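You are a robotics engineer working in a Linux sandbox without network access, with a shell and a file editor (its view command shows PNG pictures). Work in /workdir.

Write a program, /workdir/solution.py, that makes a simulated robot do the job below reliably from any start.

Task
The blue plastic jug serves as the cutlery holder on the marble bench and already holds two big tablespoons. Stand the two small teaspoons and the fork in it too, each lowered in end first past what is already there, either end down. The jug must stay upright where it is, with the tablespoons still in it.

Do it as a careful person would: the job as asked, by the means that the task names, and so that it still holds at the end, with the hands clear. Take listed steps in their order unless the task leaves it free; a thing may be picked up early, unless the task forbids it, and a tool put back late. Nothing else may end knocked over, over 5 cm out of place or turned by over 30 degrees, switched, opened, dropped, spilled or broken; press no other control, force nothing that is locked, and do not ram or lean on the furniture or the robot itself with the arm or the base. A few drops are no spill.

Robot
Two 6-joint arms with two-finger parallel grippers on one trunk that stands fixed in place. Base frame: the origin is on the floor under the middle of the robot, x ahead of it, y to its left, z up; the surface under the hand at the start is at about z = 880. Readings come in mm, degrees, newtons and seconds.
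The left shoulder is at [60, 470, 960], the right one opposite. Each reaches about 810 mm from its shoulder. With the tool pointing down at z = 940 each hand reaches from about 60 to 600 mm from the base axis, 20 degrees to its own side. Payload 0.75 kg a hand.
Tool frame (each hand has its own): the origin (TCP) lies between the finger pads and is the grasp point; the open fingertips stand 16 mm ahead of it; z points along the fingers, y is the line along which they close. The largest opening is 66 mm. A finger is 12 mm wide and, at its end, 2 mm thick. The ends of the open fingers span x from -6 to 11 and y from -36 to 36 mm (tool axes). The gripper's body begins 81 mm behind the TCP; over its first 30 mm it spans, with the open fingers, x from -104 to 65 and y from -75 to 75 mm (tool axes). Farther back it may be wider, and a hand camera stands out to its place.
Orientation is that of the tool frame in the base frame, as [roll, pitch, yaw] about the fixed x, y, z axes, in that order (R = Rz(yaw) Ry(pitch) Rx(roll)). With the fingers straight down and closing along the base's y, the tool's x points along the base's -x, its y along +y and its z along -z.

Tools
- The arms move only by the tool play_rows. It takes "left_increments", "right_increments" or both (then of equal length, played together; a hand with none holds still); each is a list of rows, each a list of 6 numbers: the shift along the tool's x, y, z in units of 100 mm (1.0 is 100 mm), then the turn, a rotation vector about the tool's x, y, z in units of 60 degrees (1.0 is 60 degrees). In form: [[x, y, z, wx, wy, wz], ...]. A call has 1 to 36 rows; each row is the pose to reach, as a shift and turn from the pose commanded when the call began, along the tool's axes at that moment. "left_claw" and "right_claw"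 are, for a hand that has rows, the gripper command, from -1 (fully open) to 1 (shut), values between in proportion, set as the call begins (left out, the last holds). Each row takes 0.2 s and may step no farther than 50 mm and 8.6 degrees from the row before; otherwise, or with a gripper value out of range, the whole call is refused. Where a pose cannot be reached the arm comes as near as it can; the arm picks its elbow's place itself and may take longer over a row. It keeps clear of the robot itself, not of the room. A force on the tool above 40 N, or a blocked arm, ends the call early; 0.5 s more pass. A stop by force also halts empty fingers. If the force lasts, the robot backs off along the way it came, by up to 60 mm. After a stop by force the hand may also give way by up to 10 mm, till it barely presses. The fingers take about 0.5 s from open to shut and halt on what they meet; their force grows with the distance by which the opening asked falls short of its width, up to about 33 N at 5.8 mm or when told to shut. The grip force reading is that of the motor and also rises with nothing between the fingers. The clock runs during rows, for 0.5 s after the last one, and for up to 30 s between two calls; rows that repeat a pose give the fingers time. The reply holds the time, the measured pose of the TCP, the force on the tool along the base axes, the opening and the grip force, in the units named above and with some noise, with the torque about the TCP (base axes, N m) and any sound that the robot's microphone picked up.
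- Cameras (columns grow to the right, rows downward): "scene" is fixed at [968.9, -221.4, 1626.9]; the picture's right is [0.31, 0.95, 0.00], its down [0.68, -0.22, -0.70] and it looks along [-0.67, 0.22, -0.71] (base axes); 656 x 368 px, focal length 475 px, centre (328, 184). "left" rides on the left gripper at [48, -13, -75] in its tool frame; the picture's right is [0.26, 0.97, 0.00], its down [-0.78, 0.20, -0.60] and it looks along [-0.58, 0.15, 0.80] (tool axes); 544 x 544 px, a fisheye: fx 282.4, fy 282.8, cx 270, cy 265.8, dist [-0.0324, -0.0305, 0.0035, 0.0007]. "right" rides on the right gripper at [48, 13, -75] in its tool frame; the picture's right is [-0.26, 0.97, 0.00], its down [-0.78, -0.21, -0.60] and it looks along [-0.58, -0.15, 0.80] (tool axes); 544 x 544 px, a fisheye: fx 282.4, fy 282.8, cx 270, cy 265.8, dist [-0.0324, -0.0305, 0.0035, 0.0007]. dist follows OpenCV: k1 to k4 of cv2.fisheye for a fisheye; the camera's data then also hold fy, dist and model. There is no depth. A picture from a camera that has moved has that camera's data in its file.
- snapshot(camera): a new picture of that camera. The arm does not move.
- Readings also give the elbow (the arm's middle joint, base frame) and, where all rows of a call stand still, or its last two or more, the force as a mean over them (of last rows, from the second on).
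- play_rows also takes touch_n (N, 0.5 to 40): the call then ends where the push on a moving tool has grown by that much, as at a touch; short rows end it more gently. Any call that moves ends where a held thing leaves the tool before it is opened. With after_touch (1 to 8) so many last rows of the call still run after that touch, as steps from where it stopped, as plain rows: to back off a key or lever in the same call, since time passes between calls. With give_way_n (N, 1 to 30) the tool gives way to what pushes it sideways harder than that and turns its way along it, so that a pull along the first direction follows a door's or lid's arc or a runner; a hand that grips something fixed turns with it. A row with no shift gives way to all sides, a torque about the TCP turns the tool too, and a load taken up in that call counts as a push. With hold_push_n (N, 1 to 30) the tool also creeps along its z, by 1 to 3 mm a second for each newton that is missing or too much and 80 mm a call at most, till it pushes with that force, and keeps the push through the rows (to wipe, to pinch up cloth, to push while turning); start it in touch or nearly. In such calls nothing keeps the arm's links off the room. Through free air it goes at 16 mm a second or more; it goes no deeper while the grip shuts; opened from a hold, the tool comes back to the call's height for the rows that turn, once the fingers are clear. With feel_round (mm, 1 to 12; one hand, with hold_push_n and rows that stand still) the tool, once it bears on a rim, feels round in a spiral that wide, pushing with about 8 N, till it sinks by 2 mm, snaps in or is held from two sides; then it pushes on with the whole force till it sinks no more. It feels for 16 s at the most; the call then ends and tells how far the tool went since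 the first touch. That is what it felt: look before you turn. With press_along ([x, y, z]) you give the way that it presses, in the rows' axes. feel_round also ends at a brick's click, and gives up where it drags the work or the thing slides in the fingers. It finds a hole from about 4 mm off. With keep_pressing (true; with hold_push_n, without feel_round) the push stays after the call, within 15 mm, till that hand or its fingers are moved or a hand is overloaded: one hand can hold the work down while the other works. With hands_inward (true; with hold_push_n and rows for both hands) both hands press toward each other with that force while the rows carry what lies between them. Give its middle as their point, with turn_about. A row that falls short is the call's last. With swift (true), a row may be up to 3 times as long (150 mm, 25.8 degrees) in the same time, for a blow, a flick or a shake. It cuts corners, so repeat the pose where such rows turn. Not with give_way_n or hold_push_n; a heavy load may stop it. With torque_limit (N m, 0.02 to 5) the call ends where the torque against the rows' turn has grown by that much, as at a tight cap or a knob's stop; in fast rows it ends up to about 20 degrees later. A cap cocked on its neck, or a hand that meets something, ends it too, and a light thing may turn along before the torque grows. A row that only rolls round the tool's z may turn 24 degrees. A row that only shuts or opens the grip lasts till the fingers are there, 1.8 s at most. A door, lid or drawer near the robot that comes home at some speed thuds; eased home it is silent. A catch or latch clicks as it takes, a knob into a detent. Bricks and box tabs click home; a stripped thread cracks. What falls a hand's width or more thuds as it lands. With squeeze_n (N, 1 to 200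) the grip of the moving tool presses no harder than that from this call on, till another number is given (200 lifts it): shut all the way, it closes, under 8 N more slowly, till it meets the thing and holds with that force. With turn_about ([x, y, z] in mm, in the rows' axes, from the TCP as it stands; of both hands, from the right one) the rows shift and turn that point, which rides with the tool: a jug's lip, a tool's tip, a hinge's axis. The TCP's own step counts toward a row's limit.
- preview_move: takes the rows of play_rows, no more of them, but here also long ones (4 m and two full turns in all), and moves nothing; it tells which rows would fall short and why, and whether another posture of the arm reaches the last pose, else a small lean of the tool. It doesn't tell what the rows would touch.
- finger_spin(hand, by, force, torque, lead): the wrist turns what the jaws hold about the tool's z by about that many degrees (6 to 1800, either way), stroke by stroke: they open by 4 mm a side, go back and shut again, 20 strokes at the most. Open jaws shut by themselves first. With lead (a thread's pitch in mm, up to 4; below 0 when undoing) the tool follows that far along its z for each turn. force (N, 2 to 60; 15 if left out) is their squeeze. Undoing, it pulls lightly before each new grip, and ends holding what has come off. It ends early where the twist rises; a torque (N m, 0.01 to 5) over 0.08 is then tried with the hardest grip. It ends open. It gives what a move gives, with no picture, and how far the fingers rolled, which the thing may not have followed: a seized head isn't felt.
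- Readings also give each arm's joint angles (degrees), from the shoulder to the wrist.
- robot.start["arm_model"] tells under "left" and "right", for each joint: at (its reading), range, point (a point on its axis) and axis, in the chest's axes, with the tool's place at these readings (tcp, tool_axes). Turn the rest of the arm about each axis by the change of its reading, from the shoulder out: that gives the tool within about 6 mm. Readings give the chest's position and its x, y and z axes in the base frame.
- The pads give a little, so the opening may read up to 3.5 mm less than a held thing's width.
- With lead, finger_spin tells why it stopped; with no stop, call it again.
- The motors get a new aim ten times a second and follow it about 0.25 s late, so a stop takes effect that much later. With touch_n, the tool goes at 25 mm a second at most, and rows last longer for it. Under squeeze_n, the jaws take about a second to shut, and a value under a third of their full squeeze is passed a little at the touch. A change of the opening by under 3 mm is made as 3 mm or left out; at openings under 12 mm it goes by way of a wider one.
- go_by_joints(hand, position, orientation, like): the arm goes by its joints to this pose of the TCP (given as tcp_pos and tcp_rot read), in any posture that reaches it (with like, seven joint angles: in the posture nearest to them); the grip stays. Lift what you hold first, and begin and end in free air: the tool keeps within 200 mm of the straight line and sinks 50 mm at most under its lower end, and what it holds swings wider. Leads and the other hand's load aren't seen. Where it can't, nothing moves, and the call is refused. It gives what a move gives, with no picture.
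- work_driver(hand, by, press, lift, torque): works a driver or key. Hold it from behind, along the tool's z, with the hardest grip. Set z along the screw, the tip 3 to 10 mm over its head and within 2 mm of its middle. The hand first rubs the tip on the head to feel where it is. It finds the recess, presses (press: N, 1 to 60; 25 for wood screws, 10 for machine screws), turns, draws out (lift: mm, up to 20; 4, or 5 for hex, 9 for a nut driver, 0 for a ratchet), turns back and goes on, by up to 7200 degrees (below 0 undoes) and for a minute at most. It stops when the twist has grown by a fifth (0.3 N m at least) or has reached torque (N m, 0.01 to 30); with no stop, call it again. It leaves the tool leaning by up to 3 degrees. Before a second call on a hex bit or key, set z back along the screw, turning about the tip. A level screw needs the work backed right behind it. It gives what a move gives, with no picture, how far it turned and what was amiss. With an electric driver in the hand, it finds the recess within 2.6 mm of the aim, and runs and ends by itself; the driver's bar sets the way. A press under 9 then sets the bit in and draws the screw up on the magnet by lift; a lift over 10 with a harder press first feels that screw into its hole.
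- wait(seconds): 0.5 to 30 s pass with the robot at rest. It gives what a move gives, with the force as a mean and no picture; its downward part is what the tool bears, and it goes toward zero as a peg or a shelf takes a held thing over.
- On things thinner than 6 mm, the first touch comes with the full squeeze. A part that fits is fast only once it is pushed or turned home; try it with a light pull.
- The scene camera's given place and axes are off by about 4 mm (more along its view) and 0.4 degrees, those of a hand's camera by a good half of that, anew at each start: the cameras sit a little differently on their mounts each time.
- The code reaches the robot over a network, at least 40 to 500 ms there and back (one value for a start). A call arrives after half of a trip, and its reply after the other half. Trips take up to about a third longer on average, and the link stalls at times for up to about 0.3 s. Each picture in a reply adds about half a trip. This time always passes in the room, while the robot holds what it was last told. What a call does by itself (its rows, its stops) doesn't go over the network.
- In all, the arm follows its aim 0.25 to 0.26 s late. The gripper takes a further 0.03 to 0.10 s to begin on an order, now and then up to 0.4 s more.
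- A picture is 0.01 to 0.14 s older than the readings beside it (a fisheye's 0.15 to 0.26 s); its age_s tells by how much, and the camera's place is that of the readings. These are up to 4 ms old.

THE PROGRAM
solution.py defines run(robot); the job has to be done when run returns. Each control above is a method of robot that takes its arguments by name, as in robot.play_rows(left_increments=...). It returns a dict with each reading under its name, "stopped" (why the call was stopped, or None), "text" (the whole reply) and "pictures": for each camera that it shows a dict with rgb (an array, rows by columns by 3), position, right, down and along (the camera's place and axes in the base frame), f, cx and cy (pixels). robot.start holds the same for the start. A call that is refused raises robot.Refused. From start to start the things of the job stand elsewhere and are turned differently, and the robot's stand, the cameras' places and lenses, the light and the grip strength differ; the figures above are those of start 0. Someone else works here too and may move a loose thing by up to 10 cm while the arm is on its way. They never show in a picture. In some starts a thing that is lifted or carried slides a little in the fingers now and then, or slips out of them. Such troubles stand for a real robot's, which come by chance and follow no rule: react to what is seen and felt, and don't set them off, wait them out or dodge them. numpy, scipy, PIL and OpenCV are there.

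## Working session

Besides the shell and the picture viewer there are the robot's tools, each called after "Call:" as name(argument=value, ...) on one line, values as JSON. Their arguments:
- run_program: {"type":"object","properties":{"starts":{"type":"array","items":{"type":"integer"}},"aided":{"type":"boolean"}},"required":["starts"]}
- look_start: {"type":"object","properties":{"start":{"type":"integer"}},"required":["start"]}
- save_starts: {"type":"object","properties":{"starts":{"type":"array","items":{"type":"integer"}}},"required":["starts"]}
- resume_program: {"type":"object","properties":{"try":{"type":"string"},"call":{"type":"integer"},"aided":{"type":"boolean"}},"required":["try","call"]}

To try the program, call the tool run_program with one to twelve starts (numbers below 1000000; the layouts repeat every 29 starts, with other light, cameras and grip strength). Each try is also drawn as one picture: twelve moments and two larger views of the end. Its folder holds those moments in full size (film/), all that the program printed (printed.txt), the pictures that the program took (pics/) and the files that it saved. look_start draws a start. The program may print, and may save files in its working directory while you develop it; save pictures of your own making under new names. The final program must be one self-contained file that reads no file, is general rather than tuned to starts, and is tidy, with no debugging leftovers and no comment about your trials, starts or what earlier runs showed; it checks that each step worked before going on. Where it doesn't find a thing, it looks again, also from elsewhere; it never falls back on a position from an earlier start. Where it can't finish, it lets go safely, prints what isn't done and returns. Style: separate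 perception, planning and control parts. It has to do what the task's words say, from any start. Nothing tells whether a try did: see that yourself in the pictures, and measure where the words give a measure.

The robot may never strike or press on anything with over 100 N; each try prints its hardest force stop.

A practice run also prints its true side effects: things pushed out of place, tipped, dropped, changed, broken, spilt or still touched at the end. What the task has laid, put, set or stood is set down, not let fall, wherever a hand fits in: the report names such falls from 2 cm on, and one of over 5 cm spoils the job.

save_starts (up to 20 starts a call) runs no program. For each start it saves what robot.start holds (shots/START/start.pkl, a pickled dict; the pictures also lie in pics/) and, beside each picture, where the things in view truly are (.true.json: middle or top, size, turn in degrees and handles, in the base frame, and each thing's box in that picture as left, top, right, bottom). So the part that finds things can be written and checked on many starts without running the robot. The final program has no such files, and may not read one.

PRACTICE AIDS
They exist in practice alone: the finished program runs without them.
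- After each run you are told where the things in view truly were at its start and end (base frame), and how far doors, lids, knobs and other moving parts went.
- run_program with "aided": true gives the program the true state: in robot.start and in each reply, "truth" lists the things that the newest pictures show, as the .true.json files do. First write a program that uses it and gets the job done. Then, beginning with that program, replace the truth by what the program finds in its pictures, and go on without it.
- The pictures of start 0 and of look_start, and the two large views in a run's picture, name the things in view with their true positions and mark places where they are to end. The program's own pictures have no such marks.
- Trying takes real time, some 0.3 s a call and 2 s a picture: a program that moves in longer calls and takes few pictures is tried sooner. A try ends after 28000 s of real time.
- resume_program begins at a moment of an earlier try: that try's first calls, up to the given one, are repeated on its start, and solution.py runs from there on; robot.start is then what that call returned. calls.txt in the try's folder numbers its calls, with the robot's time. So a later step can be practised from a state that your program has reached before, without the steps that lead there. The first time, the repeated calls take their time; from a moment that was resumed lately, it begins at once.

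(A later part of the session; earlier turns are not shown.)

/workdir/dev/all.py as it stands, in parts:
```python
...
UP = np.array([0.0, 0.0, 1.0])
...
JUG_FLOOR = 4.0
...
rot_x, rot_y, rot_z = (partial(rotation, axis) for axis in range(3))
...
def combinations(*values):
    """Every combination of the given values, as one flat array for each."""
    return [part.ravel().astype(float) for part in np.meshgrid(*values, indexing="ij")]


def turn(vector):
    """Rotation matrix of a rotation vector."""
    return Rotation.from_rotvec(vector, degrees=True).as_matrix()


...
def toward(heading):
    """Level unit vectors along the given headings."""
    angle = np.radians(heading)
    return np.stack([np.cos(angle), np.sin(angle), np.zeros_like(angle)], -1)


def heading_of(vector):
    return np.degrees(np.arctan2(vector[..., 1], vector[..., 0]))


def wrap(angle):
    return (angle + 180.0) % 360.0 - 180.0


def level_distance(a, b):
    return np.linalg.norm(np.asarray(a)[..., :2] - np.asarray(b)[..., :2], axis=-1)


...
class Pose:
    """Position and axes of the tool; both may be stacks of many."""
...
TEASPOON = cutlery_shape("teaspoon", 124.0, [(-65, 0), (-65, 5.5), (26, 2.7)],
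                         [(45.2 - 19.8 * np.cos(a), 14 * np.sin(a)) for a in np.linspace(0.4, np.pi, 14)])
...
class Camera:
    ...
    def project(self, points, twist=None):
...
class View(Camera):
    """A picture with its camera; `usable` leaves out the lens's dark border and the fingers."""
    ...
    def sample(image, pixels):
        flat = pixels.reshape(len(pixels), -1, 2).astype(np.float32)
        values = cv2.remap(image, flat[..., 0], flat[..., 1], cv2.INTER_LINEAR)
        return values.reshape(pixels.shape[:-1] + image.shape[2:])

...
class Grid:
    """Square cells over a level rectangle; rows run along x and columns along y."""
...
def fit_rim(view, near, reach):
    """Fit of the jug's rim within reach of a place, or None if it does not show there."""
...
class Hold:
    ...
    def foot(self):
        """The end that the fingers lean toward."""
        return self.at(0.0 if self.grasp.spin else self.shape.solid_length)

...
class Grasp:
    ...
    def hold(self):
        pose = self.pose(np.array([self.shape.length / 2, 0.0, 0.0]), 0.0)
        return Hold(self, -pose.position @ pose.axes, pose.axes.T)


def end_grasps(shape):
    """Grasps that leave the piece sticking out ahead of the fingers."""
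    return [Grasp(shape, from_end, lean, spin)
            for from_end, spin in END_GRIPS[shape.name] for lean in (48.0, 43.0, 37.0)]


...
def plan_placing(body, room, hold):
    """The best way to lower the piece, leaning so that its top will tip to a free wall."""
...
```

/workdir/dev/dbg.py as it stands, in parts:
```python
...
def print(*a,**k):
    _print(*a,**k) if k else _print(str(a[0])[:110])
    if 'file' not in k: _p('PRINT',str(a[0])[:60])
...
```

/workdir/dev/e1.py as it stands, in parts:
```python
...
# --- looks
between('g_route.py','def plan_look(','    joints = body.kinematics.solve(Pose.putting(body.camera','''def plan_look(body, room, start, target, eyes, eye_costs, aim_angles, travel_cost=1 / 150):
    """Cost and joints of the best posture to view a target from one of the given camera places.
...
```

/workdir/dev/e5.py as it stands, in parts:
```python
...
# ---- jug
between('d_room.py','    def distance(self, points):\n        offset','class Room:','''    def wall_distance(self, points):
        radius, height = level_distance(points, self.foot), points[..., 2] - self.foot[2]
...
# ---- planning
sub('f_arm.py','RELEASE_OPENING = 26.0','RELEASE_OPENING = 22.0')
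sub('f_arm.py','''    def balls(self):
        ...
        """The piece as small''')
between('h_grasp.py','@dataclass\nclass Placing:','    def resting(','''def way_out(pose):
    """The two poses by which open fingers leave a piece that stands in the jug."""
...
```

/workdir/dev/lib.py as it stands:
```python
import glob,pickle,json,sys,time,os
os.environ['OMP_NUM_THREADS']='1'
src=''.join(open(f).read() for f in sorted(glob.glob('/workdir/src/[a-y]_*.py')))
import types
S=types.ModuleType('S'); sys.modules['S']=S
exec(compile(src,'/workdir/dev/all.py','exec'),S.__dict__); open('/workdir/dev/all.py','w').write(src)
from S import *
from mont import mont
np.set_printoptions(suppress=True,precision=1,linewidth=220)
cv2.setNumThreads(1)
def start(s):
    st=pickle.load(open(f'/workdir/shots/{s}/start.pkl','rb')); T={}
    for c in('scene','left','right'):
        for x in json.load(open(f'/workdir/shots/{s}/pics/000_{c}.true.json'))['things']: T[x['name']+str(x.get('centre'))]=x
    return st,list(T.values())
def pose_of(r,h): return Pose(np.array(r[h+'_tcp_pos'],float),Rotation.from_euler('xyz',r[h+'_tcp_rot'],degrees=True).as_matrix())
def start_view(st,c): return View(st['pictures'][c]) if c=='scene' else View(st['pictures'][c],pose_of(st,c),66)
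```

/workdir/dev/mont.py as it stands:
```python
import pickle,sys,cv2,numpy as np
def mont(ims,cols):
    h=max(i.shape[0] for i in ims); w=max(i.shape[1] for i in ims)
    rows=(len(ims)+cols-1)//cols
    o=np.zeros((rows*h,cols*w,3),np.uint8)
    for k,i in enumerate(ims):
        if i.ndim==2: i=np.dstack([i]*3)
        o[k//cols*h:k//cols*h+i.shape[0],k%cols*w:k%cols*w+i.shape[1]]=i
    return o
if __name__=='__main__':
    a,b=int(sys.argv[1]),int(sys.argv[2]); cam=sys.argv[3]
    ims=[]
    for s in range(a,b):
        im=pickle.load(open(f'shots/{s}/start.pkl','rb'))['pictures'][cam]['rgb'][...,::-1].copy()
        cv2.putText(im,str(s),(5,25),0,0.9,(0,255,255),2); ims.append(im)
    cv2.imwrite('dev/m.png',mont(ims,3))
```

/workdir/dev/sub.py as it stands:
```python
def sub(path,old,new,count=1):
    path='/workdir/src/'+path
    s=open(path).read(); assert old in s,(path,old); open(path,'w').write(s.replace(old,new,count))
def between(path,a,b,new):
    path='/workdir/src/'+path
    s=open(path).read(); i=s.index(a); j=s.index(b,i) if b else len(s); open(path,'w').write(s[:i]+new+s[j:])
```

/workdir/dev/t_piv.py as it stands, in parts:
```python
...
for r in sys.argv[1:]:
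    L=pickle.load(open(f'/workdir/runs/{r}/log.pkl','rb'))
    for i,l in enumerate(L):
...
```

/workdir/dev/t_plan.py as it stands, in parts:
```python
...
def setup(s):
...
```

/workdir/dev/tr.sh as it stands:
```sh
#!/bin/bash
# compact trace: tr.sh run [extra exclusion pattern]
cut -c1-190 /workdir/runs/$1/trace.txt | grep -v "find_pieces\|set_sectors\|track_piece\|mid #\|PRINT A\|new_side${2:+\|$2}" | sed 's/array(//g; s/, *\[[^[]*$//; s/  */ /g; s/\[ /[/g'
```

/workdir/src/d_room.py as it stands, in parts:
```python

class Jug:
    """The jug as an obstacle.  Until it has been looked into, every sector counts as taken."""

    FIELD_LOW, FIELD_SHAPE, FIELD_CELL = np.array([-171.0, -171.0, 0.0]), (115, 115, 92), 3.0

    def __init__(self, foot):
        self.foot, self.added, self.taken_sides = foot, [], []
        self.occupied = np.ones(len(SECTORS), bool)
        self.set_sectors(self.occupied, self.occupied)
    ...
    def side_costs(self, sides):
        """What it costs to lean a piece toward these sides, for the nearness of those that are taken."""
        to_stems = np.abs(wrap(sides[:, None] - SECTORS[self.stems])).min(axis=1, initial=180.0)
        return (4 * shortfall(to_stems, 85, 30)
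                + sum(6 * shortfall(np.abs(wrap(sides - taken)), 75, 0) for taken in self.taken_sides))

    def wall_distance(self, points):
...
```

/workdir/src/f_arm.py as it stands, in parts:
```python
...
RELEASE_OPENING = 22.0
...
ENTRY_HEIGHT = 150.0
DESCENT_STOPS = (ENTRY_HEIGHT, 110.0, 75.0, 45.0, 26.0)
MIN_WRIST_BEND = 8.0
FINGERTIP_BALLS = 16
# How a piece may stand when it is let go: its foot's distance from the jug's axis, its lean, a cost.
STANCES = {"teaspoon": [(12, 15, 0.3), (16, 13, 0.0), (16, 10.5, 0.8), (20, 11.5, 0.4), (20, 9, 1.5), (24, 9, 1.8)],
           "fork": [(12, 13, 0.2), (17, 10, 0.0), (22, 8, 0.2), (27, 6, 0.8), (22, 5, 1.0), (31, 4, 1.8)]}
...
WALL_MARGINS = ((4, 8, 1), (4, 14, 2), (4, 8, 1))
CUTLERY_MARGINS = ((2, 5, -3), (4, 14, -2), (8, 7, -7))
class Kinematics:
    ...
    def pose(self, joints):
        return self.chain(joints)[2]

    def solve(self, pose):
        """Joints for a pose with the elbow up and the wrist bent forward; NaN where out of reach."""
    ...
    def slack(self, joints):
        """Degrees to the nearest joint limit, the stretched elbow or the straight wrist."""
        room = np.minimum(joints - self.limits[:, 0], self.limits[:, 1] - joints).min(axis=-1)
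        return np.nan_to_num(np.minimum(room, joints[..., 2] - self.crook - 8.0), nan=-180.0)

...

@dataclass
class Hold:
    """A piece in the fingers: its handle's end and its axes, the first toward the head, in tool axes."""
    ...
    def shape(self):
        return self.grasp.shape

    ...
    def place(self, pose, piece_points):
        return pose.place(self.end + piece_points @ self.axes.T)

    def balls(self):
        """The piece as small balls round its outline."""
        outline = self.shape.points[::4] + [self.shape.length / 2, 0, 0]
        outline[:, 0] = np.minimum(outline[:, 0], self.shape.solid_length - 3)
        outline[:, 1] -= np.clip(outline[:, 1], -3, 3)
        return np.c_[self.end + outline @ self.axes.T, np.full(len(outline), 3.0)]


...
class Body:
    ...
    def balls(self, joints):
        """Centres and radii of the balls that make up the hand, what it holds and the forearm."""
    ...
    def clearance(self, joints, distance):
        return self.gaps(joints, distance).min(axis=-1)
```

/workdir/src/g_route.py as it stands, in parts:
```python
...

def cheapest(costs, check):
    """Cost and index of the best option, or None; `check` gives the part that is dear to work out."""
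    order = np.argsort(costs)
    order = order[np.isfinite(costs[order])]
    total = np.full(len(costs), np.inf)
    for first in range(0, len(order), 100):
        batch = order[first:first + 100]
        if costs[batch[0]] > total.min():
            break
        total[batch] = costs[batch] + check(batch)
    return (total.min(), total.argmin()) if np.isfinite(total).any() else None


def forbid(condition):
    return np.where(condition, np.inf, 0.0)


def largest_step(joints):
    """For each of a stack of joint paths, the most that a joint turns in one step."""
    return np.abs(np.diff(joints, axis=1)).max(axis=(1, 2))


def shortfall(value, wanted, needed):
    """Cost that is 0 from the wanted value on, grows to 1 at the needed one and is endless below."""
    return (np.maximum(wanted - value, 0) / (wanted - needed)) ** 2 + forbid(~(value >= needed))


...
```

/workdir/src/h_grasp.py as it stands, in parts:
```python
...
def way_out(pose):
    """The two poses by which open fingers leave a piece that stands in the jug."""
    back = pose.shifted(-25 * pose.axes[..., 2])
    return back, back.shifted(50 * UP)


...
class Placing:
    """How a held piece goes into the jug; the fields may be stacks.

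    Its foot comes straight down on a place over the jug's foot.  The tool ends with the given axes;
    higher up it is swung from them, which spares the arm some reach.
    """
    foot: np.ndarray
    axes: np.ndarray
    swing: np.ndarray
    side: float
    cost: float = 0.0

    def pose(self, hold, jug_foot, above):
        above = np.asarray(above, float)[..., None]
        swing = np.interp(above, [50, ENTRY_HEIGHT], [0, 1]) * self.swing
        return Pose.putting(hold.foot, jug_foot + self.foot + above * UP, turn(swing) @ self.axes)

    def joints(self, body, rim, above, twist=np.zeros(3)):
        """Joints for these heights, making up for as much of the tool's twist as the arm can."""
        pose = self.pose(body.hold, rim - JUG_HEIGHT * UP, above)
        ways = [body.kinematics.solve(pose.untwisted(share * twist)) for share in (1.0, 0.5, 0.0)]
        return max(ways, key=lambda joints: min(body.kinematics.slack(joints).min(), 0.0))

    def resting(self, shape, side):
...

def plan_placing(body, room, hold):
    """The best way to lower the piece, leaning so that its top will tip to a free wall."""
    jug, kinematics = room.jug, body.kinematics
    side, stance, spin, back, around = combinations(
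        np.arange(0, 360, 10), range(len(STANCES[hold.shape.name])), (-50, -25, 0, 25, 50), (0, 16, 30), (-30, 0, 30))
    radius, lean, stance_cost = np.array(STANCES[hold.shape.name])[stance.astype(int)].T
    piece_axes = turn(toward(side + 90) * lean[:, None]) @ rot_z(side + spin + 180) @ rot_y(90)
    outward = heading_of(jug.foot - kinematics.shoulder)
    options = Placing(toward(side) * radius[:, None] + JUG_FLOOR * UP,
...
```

```bash
cd /workdir; dev/tr.sh 017_start0 "  rim\|fit_rim"
```

```text
[24] in jug tablespoon r30 side296 z964 [884.0, 1045.0] tilt117
[24] in jug tablespoon r41 side276 z971 [880.0, 1061.0] tilt95
[27] plan_move left c9.5 from19 lean43.0 spin0.0 roll0.0 
[60] touch_down err [0. -0.1 -0.2] from [-0.1 -1. 14.2]
[60] steps 1.7 2.3 1.5 2.3 1.8 1.3 3.0 0.4 0.1 -0.0 | F 5 6 6 7 7 6 7 6 8 11 8
[63] grip left 0.0 -> 9.6 F33.6 at [486.9 286.5 896.9] [-1.6, -0.2, 7.1] q[7. 19. 108. 58. 50. -110.] 
[65] held #5 w 9.2 model [502. 242.8 931.2] true-model [2. 1.2 -2.2] dyaw2 dtilt0 [921.0, 938.0] jug []
[78] held #7 w 9.2 model [555.5 112.9 1105.5] true-model [3.5 2.1 4.5] dyaw3 dtilt6 [1047.0, 1173.0] jug []
[78] find_pivot #8 9 
[109] touch_down err [0. 2.7 -4.6] from [0.3 1.7 19.8]
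[109] steps 2.0 2.2 2.0 1.2 1.6 2.3 1.7 -0.1 4.5 0.2 4.1 0.6 1.5 0.8 -0.2 | F 6 7 8 7 7 7 6 6 6 6 6 4 6 6 6 -6
[109] held #13 w 9.2 model [559.8 97.9 941. ] true-model [-1.8 -0.9 5. ] dyaw3 dtilt-2 [884.0, 1007.0] jug []
[111] grip left 22.0 -> 22.1 F0.0 at [552.1 97. 991.9] [-2.9, 2.5, -6.7] q[43. 40. 48. -19. 70. -144.] 
[111] placed [19.7 -3.5 4. ] side 350.0 swing [-9.9 -12.5 0. ] c8.9
[118] in jug teaspoon r33 side357 z945 [884.0, 1006.0] tilt75
[118] in jug tablespoon r22 side286 z961 [883.0, 1038.0] tilt122
[118] in jug tablespoon r41 side276 z971 [880.0, 1061.0] tilt94
[121] plan_move left c11.6 from19 lean43.0 spin0.0 roll0.0 
[156] touch_down err [0.6 0.9 -0.6] from [0.9 0.3 13.7]
[156] steps 2.3 2.6 1.4 1.8 1.5 2.8 1.3 0.6 -0.0 -0.0 | F 6 4 5 5 7 5 4 6 8 10 9
[158] grip left 0.0 -> 9.9 F32.5 at [369.2 176.8 897.8] [-1.3, -1.0, 7.7] q[58. 37. 78. -34. 96. 132.] 
[160] held #18 w 9.9 model [386.1 219.9 926.7] true-model [-1.1 4.1 1.3] dyaw3 dtilt-3 [924.0, 932.0] jug []
[179] held #20 w 9.6 model [552.5 106.2 1088. ] true-model [0.5 0.8 -0. ] dyaw3 dtilt1 [1025.0, 1152.0] jug []
[179] find_pivot #21 3 
[198] touch_down err [1.1 -1.1 27.1] from [1.3 -2.3 29.6]
[198] steps -0.2 3.3 -0.0 -0.2 0.3 -0.7 | F 8 8 7 8 7 10 -9
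[200] grip left 22.0 -> 21.4 F0.1 at [553.6 100.2 1024.8] [11.1, -11.2, 3.5] q[46. 44. 36. -31. 80. -124.] 
[200] placed [19.7 3.5 4. ] side 10.0 swing [-9.9 -12.6 0. ] c11.9
[207] in jug teaspoon r14 side339 z932 [878.0, 986.0] tilt103
[207] in jug teaspoon r34 side355 z945 [883.0, 1006.0] tilt75
[207] in jug tablespoon r41 side274 z971 [880.0, 1061.0] tilt94
[207] in jug tablespoon r22 side286 z960 [884.0, 1037.0] tilt122
[207] PRINT Setback: the teaspoon does not show in the jug.
[227] in jug teaspoon r14 side339 z932 [878.0, 986.0] tilt103
[227] in jug teaspoon r34 side355 z945 [883.0, 1006.0] tilt75
[227] in jug tablespoon r22 side286 z960 [884.0, 1037.0] tilt122
[227] in jug tablespoon r41 side274 z971 [880.0, 1061.0] tilt94
[327] plan_move right c9.8 from100 lean0 spin180 roll0 f(440,-170,120)0.00 
[352] touch_down err [0.9 -0.8 4. ] from [1.1 -0.8 13.2]
[352] steps 1.4 1.9 2.2 2.7 1.0 -0.0 -0.0 | F 6 6 6 6 6 9 13 11
[354] grip right 0.0 -> 6.3 F33.0 at [487.2 -291.2 895.5] [-6.3, -3.5, 5.0] q[24. 25. 87. -4. 67. 128.] 
[356] held #47 w 6.3 model [487.9 -290.8 924.7] true-model [-1.9 -3.2 0.3] dyaw-1 dtilt-4 [921.0, 929.0] jug []
[378] touch_down err [1.5 -0.9 -1.7] from [0.6 -1.1 13.4]
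[378] steps 1.7 2.2 1.5 2.8 1.2 2.5 0.7 1.4 1.1 0.1 -0.1 | F 6 5 6 5 5 6 6 6 6 12 14 10
[380] grip right 22.0 -> 20.8 F0.0 at [439.9 -172. 894.4] [-0.6, -0.3, 11.0] q[38. 30. 80. -0. 71. 98.] 
[386] plan_move left c5.8 from118 lean48.0 spin180.0 roll0.0 
[416] touch_down err [-0.9 -0.7 7.5] from [-0.5 -0.1 9.5]
[416] steps 0.1 0.1 1.3 -0.0 0.5 | F -0 2 2 3 3 -2
[418] grip left 0.0 -> 0.0 F26.0 at [426.2 -153.3 902.5] [4.5, -8.3, -0.1] q[59. 55. 45. 6. 33. -10.] 
[420] held #51 w 0.0 model [437.8 -176.6 912.4] true-model [3.2 1.6 -28.4] dyaw3 dtilt-2 [880.0, 887.0] jug []
[420] PRINT Setback: the fork is not in the fingers.
[422] grip left 22.0 -> 22.1 F0.0 at [427.3 -152.6 929.8] [8.3, -14.0, -4.1] q[59. 55. 39. 4. 40. -8.] 
[441] in jug teaspoon r14 side339 z932 [878.0, 986.0] tilt103
[441] in jug teaspoon r34 side355 z945 [883.0, 1006.0] tilt75
[441] in jug tablespoon r22 side286 z960 [884.0, 1037.0] tilt122
[441] in jug tablespoon r41 side274 z971 [880.0, 1061.0] tilt94
[450] plan_move left c6.7 from118 lean48.0 spin180.0 roll0.0 
[482] touch_down err [0.3 -0.8 3.3] from [0.2 -0.5 14.8]
[482] steps 2.0 1.3 4.3 0.1 1.4 2.2 0.3 -0.1 | F 7 5 5 3 5 6 5 10 5
[484] grip left 0.0 -> 5.6 F33.0 at [432.7 -150.7 897.1] [6.3, -7.6, 6.8] q[58. 55. 45. 6. 32. -10.] 
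[486] held #57 w 5.6 model [439.1 -177.1 909.9] true-model [-0.1 2.1 1.1] dyaw3 dtilt1 [905.0, 917.0] jug [529.0, 99.0]
[498] held #59 w 5.6 model [536.6 138.9 1134.4] true-model [-1.6 1.1 1.6] dyaw3 dtilt-1 [1042.0, 1229.0] jug [529.0, 99.0]
[527] touch_down err [1.6 -0.9 -0.7] from [1.9 0.2 25.5]
[527] steps 1.4 2.6 2.3 2.7 1.6 2.4 0.5 2.7 1.7 2.9 1.2 1.7 2.1 0.5 0.2 -0.3 | F 8 6 7 6 6 6 6 6 4 5 1 4 5 4 5 6 -5
[527] held #64 w 5.6 model [553.8 128.5 978.9] true-model [-0.8 0.5 1.1] dyaw3 dtilt-0 [884.0, 1077.0] jug [529.0, 99.0]
[529] grip left 22.0 -> 21.4 F0.0 at [540.6 123.3 1007.1] [-1.4, 2.5, -6.0] q[47. 40. 49. -37. 79. -104.] 
[529] placed [17.4 20.7 4. ] side 50.0 swing [-10. -12.5 0. ] c5.2
[537] in jug teaspoon r9 side324 z931 [878.0, 983.0] tilt103
[537] in jug teaspoon r34 side355 z945 [883.0, 1006.0] tilt75
[537] in jug fork r43 side59 z979 [882.0, 1075.0] tilt84
[537] in jug tablespoon r41 side267 z970 [880.0, 1061.0] tilt90
[537] in jug tablespoon r20 side276 z960 [884.0, 1035.0] tilt123
[562] PRINT Not seen to stand in the jug: 1 teaspoon.
[562] calls 283
```

```bash
cd /workdir; for s in 2 5 9; do echo == $s; dev/tr.sh 017_start$s "  rim\|fit_rim\|in jug\|held\|placed" | cut -c1-150; done
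```

```text
== 2
[24] plan_move left c7.7 from68 lean0 spin0 roll0 t(380,280,-90)0.00 
[50] touch_down err [-0.9 -1.5 -0.5] from [-2. 0.1 13.5]
[50] steps 1.8 1.9 1.9 2.0 2.0 2.0 1.5 0.9 -0.0 -0.0 | F 6 7 7 7 7 7 7 7 13 16 14
[52] grip left 0.0 -> 6.8 F32.9 at [343.7 287.9 896.3] [-0.2, 2.9, 9.3] q[32. 4. 118. 0. 57. 4.] 
[72] touch_down err [-0.8 -1.1 0.1] from [-0.5 -0.9 13.6]
[72] steps 1.4 1.5 2.4 2.0 2.2 2.3 1.4 0.3 0.1 -0.1 | F 6 6 5 6 7 6 6 7 12 17 13
[75] grip left 22.0 -> 21.4 F0.0 at [378.9 272.1 896.3] [-1.9, 1.5, 1.7] q[32. 10. 109. 0. 60. -59.] 
[81] plan_move left c4.4 from19 lean48.0 spin0.0 roll0.0 
[104] touch_down err [-0.2 0.9 3.2] from [0.3 0.4 13.3]
[104] steps 2.8 1.2 1.6 1.9 2.5 0.1 -0.0 -0.0 | F 6 8 7 6 6 8 11 14 11
[106] grip left 0.0 -> 9.8 F32.8 at [379.2 332.4 896. ] [4.2, 3.4, 8.2] q[-3. 11. 126. 59. 63. -131.] 
[124] find_pivot #12 8 
[165] touch_down err [0.5 1.2 -3.2] from [1.1 0.2 20.4]
[165] steps 1.4 -0.2 2.8 -0.1 3.6 3.1 0.1 1.0 5.0 1.6 2.4 0.1 2.6 0.4 -0.3 0.1 | F 5 5 2 5 5 5 5 6 5 5 4 4 3 2 4 4 -9
[167] grip left 22.0 -> 22.0 F0.0 at [487.9 54.4 992.5] [4.9, -6.6, -1.5] q[48. 34. 57. -14. 66. -149.] 
[177] plan_move left c4.4 from19 lean48.0 spin0.0 roll0.0 
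[202] touch_down err [1.3 0.6 3.4] from [0.1 0.7 13.9]
[202] steps 2.2 1.9 1.5 2.5 2.5 0.1 -0.3 0.1 | F 7 6 6 6 6 7 9 12 7
[204] grip left 0.0 -> 9.6 F32.8 at [497.5 360.8 896.6] [-3.3, 1.3, 7.5] q[-4. 18. 115. 70. 49. -117.] 
[221] find_pivot #25 7 
[249] touch_down err [0.4 0.1 -1.3] from [0.4 0.4 23.5]
[249] steps 2.5 0.3 0.4 3.4 1.4 1.3 4.6 -0.2 3.2 -0.2 3.7 2.5 1.5 0.4 -0.0 -0.0 | F 8 7 6 7 7 7 8 7 5 5 6 6 6 5 5 7 -3
[252] grip left 22.0 -> 22.4 F0.0 at [469. 39.2 995.1] [20.5, -19.8, 4.1] q[43. 36. 52. 10. 71. 152.] 
[300] plan_move right c4.1 from118 lean37.0 spin180.0 roll0.0 
[324] touch_down err [-0.2 0.3 5.4] from [0.3 -0.6 13.5]
[324] steps 3.1 1.6 2.0 1.0 0.3 -0.0 0.1 | F 8 7 8 8 8 15 18 9
[326] grip right 0.0 -> 5.6 F32.7 at [343.2 -295.2 896.5] [-2.8, -4.3, 5.8] q[21. -9. 142. 51. 24. -76.] 
[362] touch_down err [-1.7 -0.3 3.4] from [-0.4 -0. 27.3]
[362] steps 2.4 1.9 4.8 3.7 2.8 2.4 -0.4 4.7 2.5 -0.4 -0.3 -0.2 | F 5 6 6 5 5 5 2 4 4 4 3 -1 0
[364] grip right 22.0 -> 21.6 F0.1 at [485.3 77.7 999.7] [-2.6, -3.0, 1.1] q[60. 47. 41. -34. 52. -141.] 
[382] calls 234
== 5
[22] plan_move left c2.8 from19 lean48.0 spin0.0 roll0.0 
[48] touch_down err [0.9 0.6 2.2] from [-0.1 0.2 14.7]
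[48] steps 2.0 1.6 2.3 2.8 1.1 2.2 0.2 0.3 -0.0 | F 6 6 8 7 7 5 7 11 17 13
[50] grip left 0.0 -> 9.9 F32.8 at [333.2 403.2 899.3] [2.1, 0.9, 8.1] q[-20. 1. 141. 60. 64. -136.] 
[65] find_pivot #8 3 
[90] touch_down err [-2.1 -3.3 -1.8] from [-0.1 -0.6 25.6]
[90] steps 1.8 2.4 2.2 1.7 2.1 1.9 2.3 2.0 2.2 2.1 2.1 2.1 1.6 0.4 0.5 -0.0 | F 7 7 7 7 7 6 7 6 6 6 7 7 6 8 11 16 8
[92] grip left 22.0 -> 21.8 F0.0 at [270.6 108.5 999.8] [-4.4, 3.5, -1.8] q[47. 18. 83. 28. 91. 64.] 
[103] plan_move left c4.1 from19 lean48.0 spin0.0 roll0.0 
[129] touch_down err [1.1 -0.9 -0.3] from [-0.5 -0.7 13.9]
[129] steps 2.2 0.8 2.4 2.2 2.3 2.4 1.7 0.1 -0.1 0.2 | F 6 6 6 5 5 6 6 7 10 14 4
[131] grip left 0.0 -> 9.9 F33.6 at [411. 412.3 896. ] [0.8, 2.2, 7.9] q[24. -4. 146. -97. 27. 128.] 
[148] find_pivot #21 11 
[178] touch_down err [0.8 0.4 -5.1] from [1. -0.2 24.7]
[178] steps 2.2 2.1 1.1 2.8 0.6 2.2 1.7 2.0 1.5 2.1 1.8 1.7 1.7 1.0 2.4 1.3 1.5 0.1 | F 6 5 6 6 1 6 4 5 6 5 5 5 6 4 4 5 4 5 -1
[180] grip left 22.0 -> 22.1 F0.0 at [280.5 145.6 997. ] [2.6, -5.3, 0.4] q[54. 21. 76. 3. 103. 4.] 
[194] plan_move right c3.5 from68 lean37.0 spin0.0 roll0.0 
[218] touch_down err [-0.2 -0.5 2.4] from [0.2 0.4 14.7]
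[218] steps 2.0 2.0 2.0 2.3 1.7 2.2 -0.0 0.1 -0.0 | F 6 5 5 6 7 6 8 8 10 8
[220] grip right 0.0 -> 7.8 F33.0 at [404.6 -190.7 903. ] [-1.8, -1.3, 7.6] q[51. 40. 68. -27. 100. 140.] 
[264] touch_down err [-0.3 0.1 -5.4] from [-0.5 0.3 23.4]
[264] steps 3.2 0.5 4.3 0.1 3.1 0.6 1.9 3.6 3.7 2.0 -0.1 3.5 0.5 1.0 0.9 | F 7 4 6 6 6 7 7 6 6 6 4 6 5 6 6 7
[267] grip right 22.0 -> 22.4 F0.0 at [317. 144.6 1003.9] [-0.3, -1.0, -2.0] q[70. 35. 61. -12. 37. -164.] 
[304] calls 195
== 9
[21] plan_move left c9.1 from68 lean0 spin180 roll0 t(500,310,-60)0.00 
[44] touch_down err [-0.8 0.1 5.4] from [-1.5 0.1 13.5]
[44] steps 2.3 3.3 1.3 1.1 0.1 -0.0 | F 6 7 5 6 11 14 10
[46] grip left 0.0 -> 6.8 F33.3 at [481.5 403.1 896.8] [-3.2, 1.6, 5.6] q[7. 20. 95. 4. 66. 1.] 
[72] touch_down err [0.4 1.6 0.8] from [-0.8 -0. 14.1]
[72] steps 1.6 3.3 0.7 2.5 1.4 0.8 2.6 0.3 0.1 | F 6 6 6 5 6 6 6 6 9 8
[74] grip left 22.0 -> 21.2 F0.1 at [501.2 314.2 897.2] [4.4, -1.4, 6.2] q[19. 26. 84. 0. 69. 140.] 
[79] plan_move left c6.1 from19 lean48.0 spin0.0 roll0.0 
[114] touch_down err [0.7 -1.1 -2.7] from [-0. -0.9 12.9]
[114] steps 1.8 2.1 2.3 2.2 3.3 0.5 2.0 1.2 0.1 0.1 | F 5 5 5 6 6 4 5 5 7 8 5
[116] grip left 0.0 -> 9.4 F33.3 at [492.3 361.5 907.8] [0.0, -0.2, 5.6] q[-6. 18. 114. 70. 55. -111.] 
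[134] find_pivot #12 1 
[160] touch_down err [-1.2 1.4 5.1] from [0.5 1. 25.8]
[160] steps 3.2 0.2 2.6 1.0 1.5 3.0 2.7 1.3 1.9 0.8 2.2 -0.1 0.4 | F 6 6 6 6 6 6 7 6 7 6 5 6 7 6
[162] grip left 22.0 -> 22.3 F0.1 at [488.2 153.6 989.8] [-7.7, 6.1, -0.5] q[38. 17. 85. -6. 49. -157.] 
[184] plan_move left c9.2 from68 lean0 spin0 roll0 t(440,370,45)0.00 
[216] touch_down err [0.6 -0.2 3.2] from [0.1 -0.3 13.3]
[216] steps 0.5 2.2 1.9 1.8 1.8 1.7 0.2 -0.0 | F 5 6 5 6 6 6 8 12 9
[218] grip left 0.0 -> 6.5 F33.7 at [408. 320.3 897.5] [0.0, 0.9, 6.1] q[21. 12. 106. 4. 64. 67.] 
[238] touch_down err [0.7 1.2 0.6] from [-0.8 0.8 14.5]
[238] steps 3.2 1.7 2.5 1.6 1.5 2.3 1.0 0.1 -0.0 | F 7 5 5 6 7 6 7 9 15 13
[240] grip left 22.0 -> 21.2 F0.0 at [443.8 378.5 896.8] [-0.9, 1.9, 14.4] q[13. 14. 104. 0. 62. 58.] 
[247] plan_move left c6.2 from19 lean48.0 spin0.0 roll0.0 
[279] touch_down err [1. 0.3 -5. ] from [-0.2 0.4 13.9]
[279] steps 1.6 1.7 2.8 1.8 2.4 0.9 1.5 1.9 3.1 0.9 0.3 -0.0 | F 6 6 6 6 6 6 5 6 5 6 6 11 10
[281] grip left 0.0 -> 9.4 F32.7 at [395.4 347.8 892.8] [0.4, -3.6, 7.6] q[43. 9. 127. -58. 57. 128.] 
[298] find_pivot #31 0 
[317] touch_down err [-0.2 2.4 5.6] from [0.4 1.5 10.5]
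[317] steps -0.0 2.6 2.2 0.1 0.1 -0.1 | F 6 5 5 4 5 7 -0
[319] grip left 22.0 -> 22.3 F0.0 at [476.3 183.4 989.1] [1.9, -1.4, -4.0] q[45. 37. 53. -27. 98. -78.] 
[340] plan_move left c4.9 from68 lean37.0 spin0.0 roll0.0 
[372] touch_down err [0. -0. 3.] from [0.4 -1.3 19.3]
[372] steps 0.4 7.4 -0.2 -0.0 2.9 3.7 -0.0 2.1 | F 4 5 4 4 2 4 2 4 -2
[374] grip left 0.0 -> 7.2 F32.7 at [510.7 -58.2 899.9] [15.0, -18.0, 3.9] q[50. 54. 41. -1. 49. 9.] 
[423] touch_down err [-0.3 -2.1 -2.7] from [-1.1 -2. 25.1]
[423] steps 2.0 1.8 1.7 2.1 1.2 1.8 2.1 2.0 2.0 1.7 2.7 1.5 1.6 2.9 0.5 0.2 -0.0 | F 6 5 6 6 7 6 5 6 7 4 6 6 6 6 6 8 9 6
[426] grip left 22.0 -> 22.0 F0.0 at [476.7 131.4 1006.1] [3.2, -0.7, 4.5] q[28. 15. 93. 49. 45. 111.] 
[439] calls 258
```

```bash
cd /workdir/dev; cat > t_floor.py <<'EOF'
from lib import *
ims=[]
for r in sys.argv[1:]:
    L=pickle.load(open(f'/workdir/runs/{r}/log.pkl','rb')); n=0
    for i,l in enumerate(L):
        if l['tag']!='look' or l['cam']=='scene': continue
        T=[t for t in l['truth'] or [] if t['name']=='tablespoon']
        J=[x['top'] for k in L for x in k['truth'] or [] if x['name']=='jug']
        if not J: continue
        v=View(l['pic'],Pose(*l['pose']),l['width'])
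        if level_distance(v.position,J[0])>80: continue
        rim=fit_rim(v,np.r_[J[0][:2],1010.],40)
        if not rim or v.position[2]<1170: continue
        g=Grid(rim.centre-75,rim.centre+75,.6,rim.centre[2]-110)
        im=v.sample(v.rgb,v.project(g.points,rim.twist))[::-1,::-1,::-1]
        im=(255*(im/255)**.7).astype(np.uint8).copy(); cv2.circle(im,(125,125),int(44/.6),(0,0,255),1); cv2.circle(im,(125,125),2,(0,0,255),1)
        cv2.putText(im,f'{r[4:]} #{i} off{level_distance(v.position,rim.centre):.0f}',(2,12),0,.4,(0,255,255),1); ims.append(im); n+=1
        if n==4: break
cv2.imwrite('m.png',mont(ims,4))
EOF
python3 t_floor.py 017_start0 017_start2 017_start5 017_start9
```

```text
(no output)
```

View /workdir/dev/m.png

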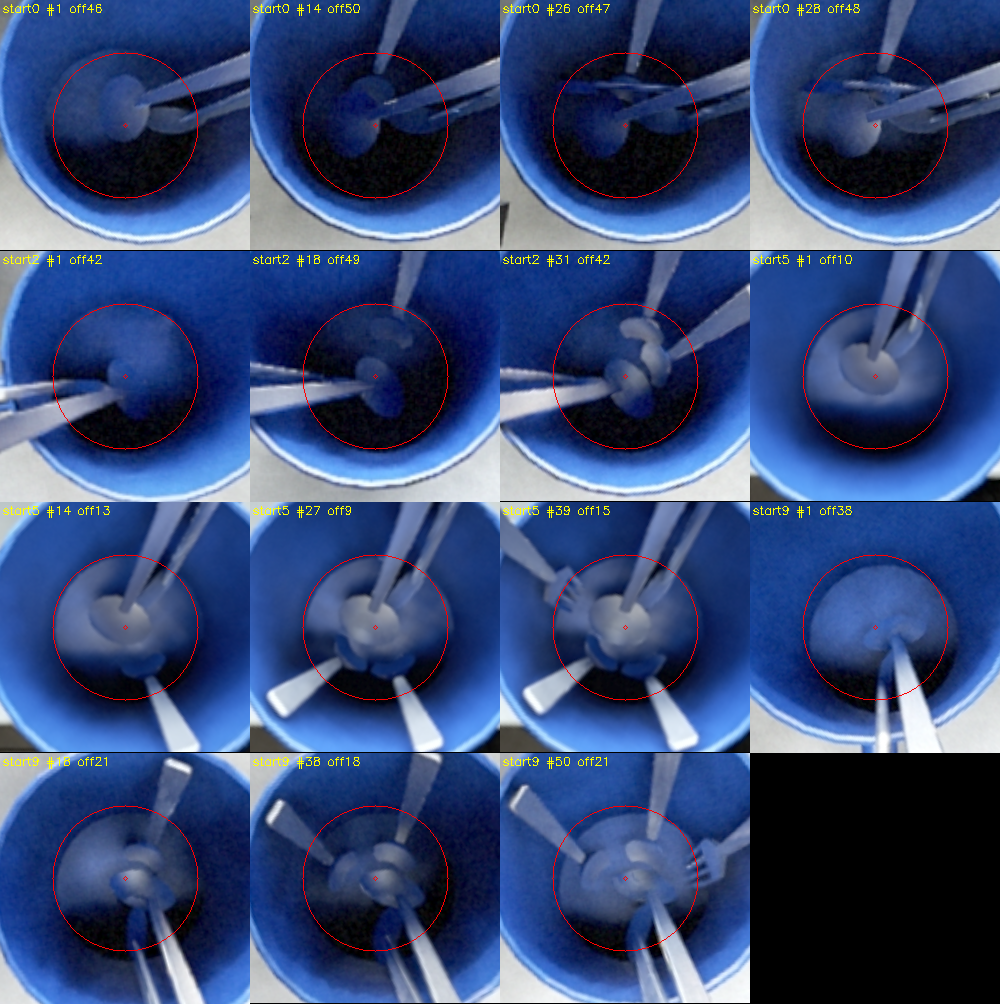

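```bash
cd /workdir/dev; cat > t_land.py <<'EOF'
from t_plan import *
def land(body,room,h):
    out={}
    orig=S.cheapest
    def ch(costs,check):
        ok=np.flatnonzero(np.isfinite(costs)&(costs<9)); tot=np.full(len(costs),np.inf)
        for f in range(0,len(ok),300): b=ok[f:f+300]; tot[b]=costs[b]+check(b)
        out['t']=tot.reshape(36,-1).min(1); return None
    S.cheapest=ch; plan_placing(body,room,h); S.cheapest=orig; return out['t']
if __name__=='__main__':
  for s in map(int,sys.argv[1:]):
    room,B,y=setup(s); print(s,room.jug.foot[:2],'yaw',y)
    for k in B:
        c=np.min([land(B[k],room,g.hold()) for g in end_grasps(TEASPOON)],0); c=np.roll(c,-int(round(y/10)))
        if np.isfinite(c).any(): print('  ',k[0],' '.join('  .' if not np.isfinite(v) else f'{v:3.0f}' for v in c[4:33]))
EOF
echo "     $(seq -s' ' -f '%3g' 40 10 320)"; python3 t_land.py 0 1 2 3 4 5 6 7 8 9 10 11 12 13 14
```

```text
      40  50  60  70  80  90 100 110 120 130 140 150 160 170 180 190 200 210 220 230 240 250 260 270 280 290 300 310 320
0 [530.2 102.2] yaw -88.0
   l   .   .  12   9   8   7   7   9   .   .   .   .   .   .   .   .   .   .   .   .   .   .   .   .   .   .   .   .   .
1 [509.2  76.5] yaw -137.0
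   l   .   .   .  10   8   8   .   7   9   8   8  10   .   .   .   .   .   .   .   .   .   .   .   .   .   .   .   .   .
2 [457.1  63.3] yaw 100.0
   l   .   .   .   .   .   .   .   .   .   .   .   6   .   .   .   .   .   .   .   6   7   7   8   8   7   9   .   .   .
   r   .   .   .   .   .   .   .   .   .   .   .   .   .   .   .   .   .   .   .   .   .   .   .   .   .  12  11   .  14
3 [361.7 114.9] yaw 4.0
   l   .   .   .  10   9  10   .   .   .   .   .   .   .   .   .   .   .   .   .   .   6   6   7   8   7   7   7   .   9
   r   .   .   .  12  12  12   .   .   .   .   .   .   .   .   .   .   .   .   .   .   .   .   .   .   .   .   .   .   .
4 [360.4  40.1] yaw -112.0
   l   .   .  12   9   8   7   6   7   7   7   7   6   .   .   .   .   .   .   .   .   .   .   .   .   .   .   .   .  11
   r   .   .   .   .   .   .   .   8   8   7   7   5   .   .   .   .   .   .   .   .   .   .   .   .   .   .   .   .   .
5 [299.3 122.9] yaw -35.0
   l   .   .   .  10   8   8   7   7   8   8   9   9  10   .   .   .   .   .   .   .   5   7   7   7   9   7   7   8   9
   r   .   .   .  13  10   9   8   .  11   .   .   .   .   .   .   .   .   .   .   .   .   .   .   .   .   .   .   .   .
6 [393.6  88. ] yaw 1.0
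   l   .   .  13  12   .   .   .   .   .   .   .   .   .   .   .   .   .   .   .   6   6   6   7   8   7   7   7   .  10
   r   .   .   .  11  10  11   .   .   .   .   .   .   .   .   .   .   .   .   .   .   .   .   .   .   .   .   .   .   .
7 [406.   71.6] yaw -77.0
   l   .   .   .   9   8   7   7   7   8   9   .   .   .   .   .   .   .   .   .   .   .   .   .   .   .   .   7   8   9
   r   .   .   .   .   .   .  10  10  10   .   .   .   .   .   .   .   .   .   .   .   .   .   .   .   .   .   .   .   .
8 [403.3  13.6] yaw 71.0
   l   .   .   .   .   .   .   .   .   .   .   .   .   .   .   .   .   .   .   .   6   .   7   7   8   7   7   7  10   .
   r   .   .   .   .   .   .   .   .   .   .   .   .   .   .   .   .   .   .   .   .   .   .   .   .  10   8   7   8   9
9 [470. 152.] yaw -177.0
   l   .   .  11   9   8   7   7   7   8   8   .   7   6   .   .   .   .   .   .   6   7   9   .   .   .   .   .   .   .
10 [464.   34.4] yaw -174.0
   l   .   .  12   9   7   7   7   9   .   8   6   5   .   .   .   .   .   .   .   .   .   .   .   .   .   .   .   .   .
11 [455.5  84.8] yaw -118.0
   l   .   .  11  10  13   7   7   7   8   7   7   6   .   .   .   .   .   .   .   .   .   .   .   .   .   .   .   .   .
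12 [413.3  95. ] yaw -58.0
   l   .   .  11   9   8   7   7   7  10   .   .   .   .   .   .   .   .   .   .   .   .   .   .   9   7   7   7   8   9
   r   .   .   .   .   .   .  10  11   .   .   .   .   .   .   .   .   .   .   .   .   .   .   .   .   .   .   .   .   .
13 [438.6  94. ] yaw -105.0
   l   .   .  12   8   7   7   6   8   8   7   6   7   .   .   .   .   .   .   .   .   .   .   .   .   .   .   .   .  12
14 [461.2 -35.9] yaw -179.0
   l   .   .   .   .   .  12   9  10  12   .   .   .   .   .   .   .   .   .   .   .   .   .   .   .   .   .   .   .   .
   r   .   .   .   .   .   .   .   .   .   .   .   .   .   .   .   .   .   .   .   .   6   7   7   8   7   9   .   .   .
```

```bash
cd /workdir/dev; cat > e6.py <<'EOF'
from sub import *
between('g_route.py','def cheapest(','def forbid(','''def full_costs(costs, check, margin=0.0):
    """Costs with the part that `check` works out, for the options that may come within a margin of the best."""
    order = np.argsort(costs)
    order = order[np.isfinite(costs[order])]
    total = np.full(len(costs), np.inf)
    for first in range(0, len(order), 100):
        batch = order[first:first + 100]
        if costs[batch[0]] > total.min() + margin:
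            break
        total[batch] = costs[batch] + check(batch)
    return total


def cheapest(costs, check):
    """Cost and index of the best option, or None; `check` gives the part that is dear to work out."""
    total = full_costs(costs, check)
    return (total.min(), total.argmin()) if np.isfinite(total).any() else None


''')
between('h_grasp.py','def plan_placing(','@dataclass\nclass Move','''def placing_options(kinematics, jug, hold):
    """Placings that the arm can reach, each with the swing that suits it best, and their costs so far."""
    stances = np.array(STANCES[hold.shape.name])
    side, stance, spin = combinations(np.arange(0, 360, 10), range(len(stances)), (-40, -25, -12, 0, 12, 25, 40))
    radius, lean, costs = stances[stance.astype(int)].T
    piece_axes = turn(toward(side + 90) * lean[:, None]) @ rot_z(side + spin + 180) @ rot_y(90)
    options = Placing(toward(side) * radius[:, None] + JUG_FLOOR * UP, piece_axes @ rot_z(hold.grasp.spin) @ hold.axes.T,
                      np.zeros((len(side), 3)), side, costs + (spin / 45) ** 2 + jug.side_costs(side))
    options = options[kinematics.slack(kinematics.solve(options.pose(hold, jug.foot, 0))) > 0]
    back, around = combinations((0, 16, 30), (-30, 0, 30))
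    swings = np.outer(back, toward(heading_of(jug.foot - kinematics.shoulder) - 90)) + np.outer(around, UP)
    costs = []
    for swing in swings:
        swung = replace(options, swing=swing)
        joints = np.stack([kinematics.solve(swung.pose(hold, jug.foot, above)) for above in CHECKED_HEIGHTS], 1)
        costs.append(shortfall(kinematics.slack(joints).min(axis=1), 14, 3) + forbid(~(largest_step(joints) < 35))
                     + np.sum((swing / [40, 40, 60]) ** 2))
    no_way_out = kinematics.slack(kinematics.solve(way_out(options.pose(hold, jug.foot, 0))[1])) < 0
    return replace(options, swing=swings[np.argmin(costs, axis=0)], cost=options.cost + np.min(costs, 0) + no_way_out)


def plan_placing(body, room, hold):
    """The best way to lower the piece, leaning so that its top will tip to a free wall; None if there is none."""
    jug, options = room.jug, placing_options(body.kinematics, room.jug, hold)
    empty, piece = replace(body, opening=RELEASE_OPENING, hold=None), hold.balls()

    def clearance_costs(batch):
        poses = [options[batch].pose(hold, jug.foot, above) for above in CHECKED_HEIGHTS[:-1]]
        joints = np.stack([body.kinematics.solve(pose) for pose in poses], 1)
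        hand, radii = empty.balls(joints)
        load = np.stack([pose.place(piece[:, :3]) for pose in poses], 1)
        total = 4 * shortfall(empty.clearance(joints[:, 0], room.clutter_distance), 20, -20)
        for distance, margins in ((jug.wall_distance, WALL_MARGINS), (jug.cutlery_distance, CUTLERY_MARGINS)):
            gaps = (distance(hand) - radii).min(axis=1)
            parts = gaps[:, :FINGERTIP_BALLS], gaps[:, FINGERTIP_BALLS:], distance(load).min(axis=1) - piece[:, 3]
            for part, (weight, wanted, needed) in zip(parts, margins):
                total += weight * shortfall(part.min(axis=1), wanted, needed)
        return total

    costs = full_costs(options.cost, clearance_costs)
    found = np.isfinite(costs)
    if not found.any():
        return None
    options = replace(options, cost=costs)[found]
    leaving_room = 0.0
    if hold.shape is TEASPOON and not jug.added:
        leaving_room = np.min(options.cost + 1.5 * crowding(options.side - options.side[:, None]), axis=1)
    return options[np.argmin(options.cost + leaving_room)]


''')
sub('h_grasp.py','''    side: float
    cost: float = 0.0

''','''    side: float
    cost: float

    def __getitem__(self, index):
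        return Placing(self.foot[index], self.axes[index], self.swing[index], self.side[index], self.cost[index])

''')
sub('d_room.py','''        return (4 * shortfall(to_stems, 85, 30)
                + sum(6 * shortfall(np.abs(wrap(sides - taken)), 75, 0) for taken in self.taken_sides))
''','''        return 4 * shortfall(to_stems, 85, 30) + sum(crowding(sides - taken) for taken in self.taken_sides)
''')
sub('d_room.py','class Jug:','''def crowding(apart):
    """What it costs to lean two pieces toward sides that are this far apart."""
    return 8 * shortfall(np.abs(wrap(apart)), 75, 0)


class Jug:''')
sub('f_arm.py','DESCENT_STOPS =','CHECKED_HEIGHTS = (2.0, 15.0, 30.0, 50.0, 75.0, 110.0, ENTRY_HEIGHT)\nDESCENT_STOPS =')
sub('f_arm.py','''[(12, 15, 0.3), (16, 13, 0.0), (16, 10.5, 0.8), (20, 11.5, 0.4), (20, 9, 1.5), (24, 9, 1.8)]''','''[(13, 14.5, 0.3), (17, 12.5, 0.0), (21, 10.5, 0.3), (24, 9, 0.8), (27, 7, 1.8), (21, 8, 1.5)]''')
EOF
python3 e6.py && time python3 t_plan.py 0 15
```

```text
 0 e287 | t l48 c6.8/6.6  s 118 r27 w16 l7 g5 | t l43 c9.8/9.8  s  78 r17 w16 l12 g8 | f R(r10.9) l48 c7.3/7.3 U s 158 r22 w16 l5 g4 2s
 1 e356 | t l48 c8.1/7.9  s 157 r21 w16 l10 g-3 | t l37 c9.5/8.8  s  87 r17 w16 l12 g7 | f l48 c6.4/6.4  s-153 r17 w16 l10 g5 1s
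 2 e269 | t R(l8.2) l48 c5.0/5.0  s -80 r27 w16 l7 g1 | t R(l9.5) l48 c5.5/5.5  s 150 r21 w16 l10 g-3 | f R(r5.2) l48 c1.8/1.8  s-140 r27 w16 l6 g7 6s
 3 e293 | t R(l10.1) l48 c5.7/5.7  s-144 r17 w0 l12 g2 | t l48 c5.0/5.0  s -74 r27 w0 l7 g4 | f r37 c3.6/3.6  s 106 r31 w16 l4 g7 3s
 4 e242 | t l48 c5.9/5.4  s 172 r17 w16 l12 g3 | t R(l10.3) l48 c5.0/5.0  s 102 r27 w0 l7 g4 | f r48 c4.3/4.3  s-128 r22 w16 l8 g-1 3s
 5 e248 | t l48 c4.9/4.9  s 105 r27 w16 l7 g4 | t l48 c4.8/4.8  s-125 r21 w16 l10 g-1 | f r48 c4.4/4.4 U s 155 r27 w16 l6 g5 2s
 6 e290 | t l48 c5.6/5.2  s-131 r24 w16 l9 g-2 | t l43 c8.3/6.0  s -71 r27 w0 l7 g6 | f r37 c3.3/3.3  s 109 r27 w16 l6 g7 2s
 7 e350 | t R(l8.2) l48 c4.9/4.9  s 107 r27 w16 l7 g2 | t R(l9.4) l48 c6.1/6.1  s -83 r27 w16 l7 g5 | f r48 c5.3/3.6 U s 177 r27 w16 l6 g5 4s
 8 e296 | t R(l10.1) l48 c5.8/5.8  s-151 r21 w16 l10 g1 | t l48 c5.0/5.0  s -81 r27 w16 l7 g2 | f r43 c8.7/8.7 U s  79 r31 w16 l4 g4 5s
 9 e350 | t l48 c7.3/5.2  s-133 r24 w16 l9 g-2 | t R(l9.6) l48 c5.2/5.2  s 157 r24 w0 l9 g-2 | f l37 c7.7/3.0  s  97 r31 w0 l4 g10 3s
10 e269 | t l48 c5.2/5.2  s 174 r21 w16 l10 g1 | t R(l8.6) l48 c4.9/4.9  s 104 r27 w16 l7 g3 | f r43 c4.1/4.0  s-136 r27 w16 l6 g4 2s
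11 e296 | t R(l10.5) l48 c6.4/6.4  s 168 r17 w16 l12 g1 | t R(l8.4) l48 c5.0/5.0  s  98 r27 w0 l7 g6 | f R(r12.2) l48 c7.8/7.5 U s 128 r22 w16 l8 g8 4s
12 e341 | t l48 c5.4/5.3  s  98 r27 w16 l7 g5 | t l48 c5.4/5.4  s -72 r27 w16 l7 g5 | f r43 c5.4/5.4  s 158 r22 w16 l5 g6 2s
13 e293 | t l48 c7.0/6.2  s 155 r24 w16 l9 g-1 | t l48 c5.4/5.4  s  95 r27 w0 l7 g7 | f R(r9.8) l48 c6.3/6.0 U s-175 r17 w16 l10 g7 3s
14 e257 | t r48 c5.1/5.0  s -81 r27 w16 l7 g1 | t R(l10.1) l43 c6.9/6.9  s 109 r27 w16 l7 g-1 | f r48 c2.5/2.5 U s-151 r22 w16 l8 g6 3s
real	0m50.408s
user	0m48.589s
sys	0m1.126s
```

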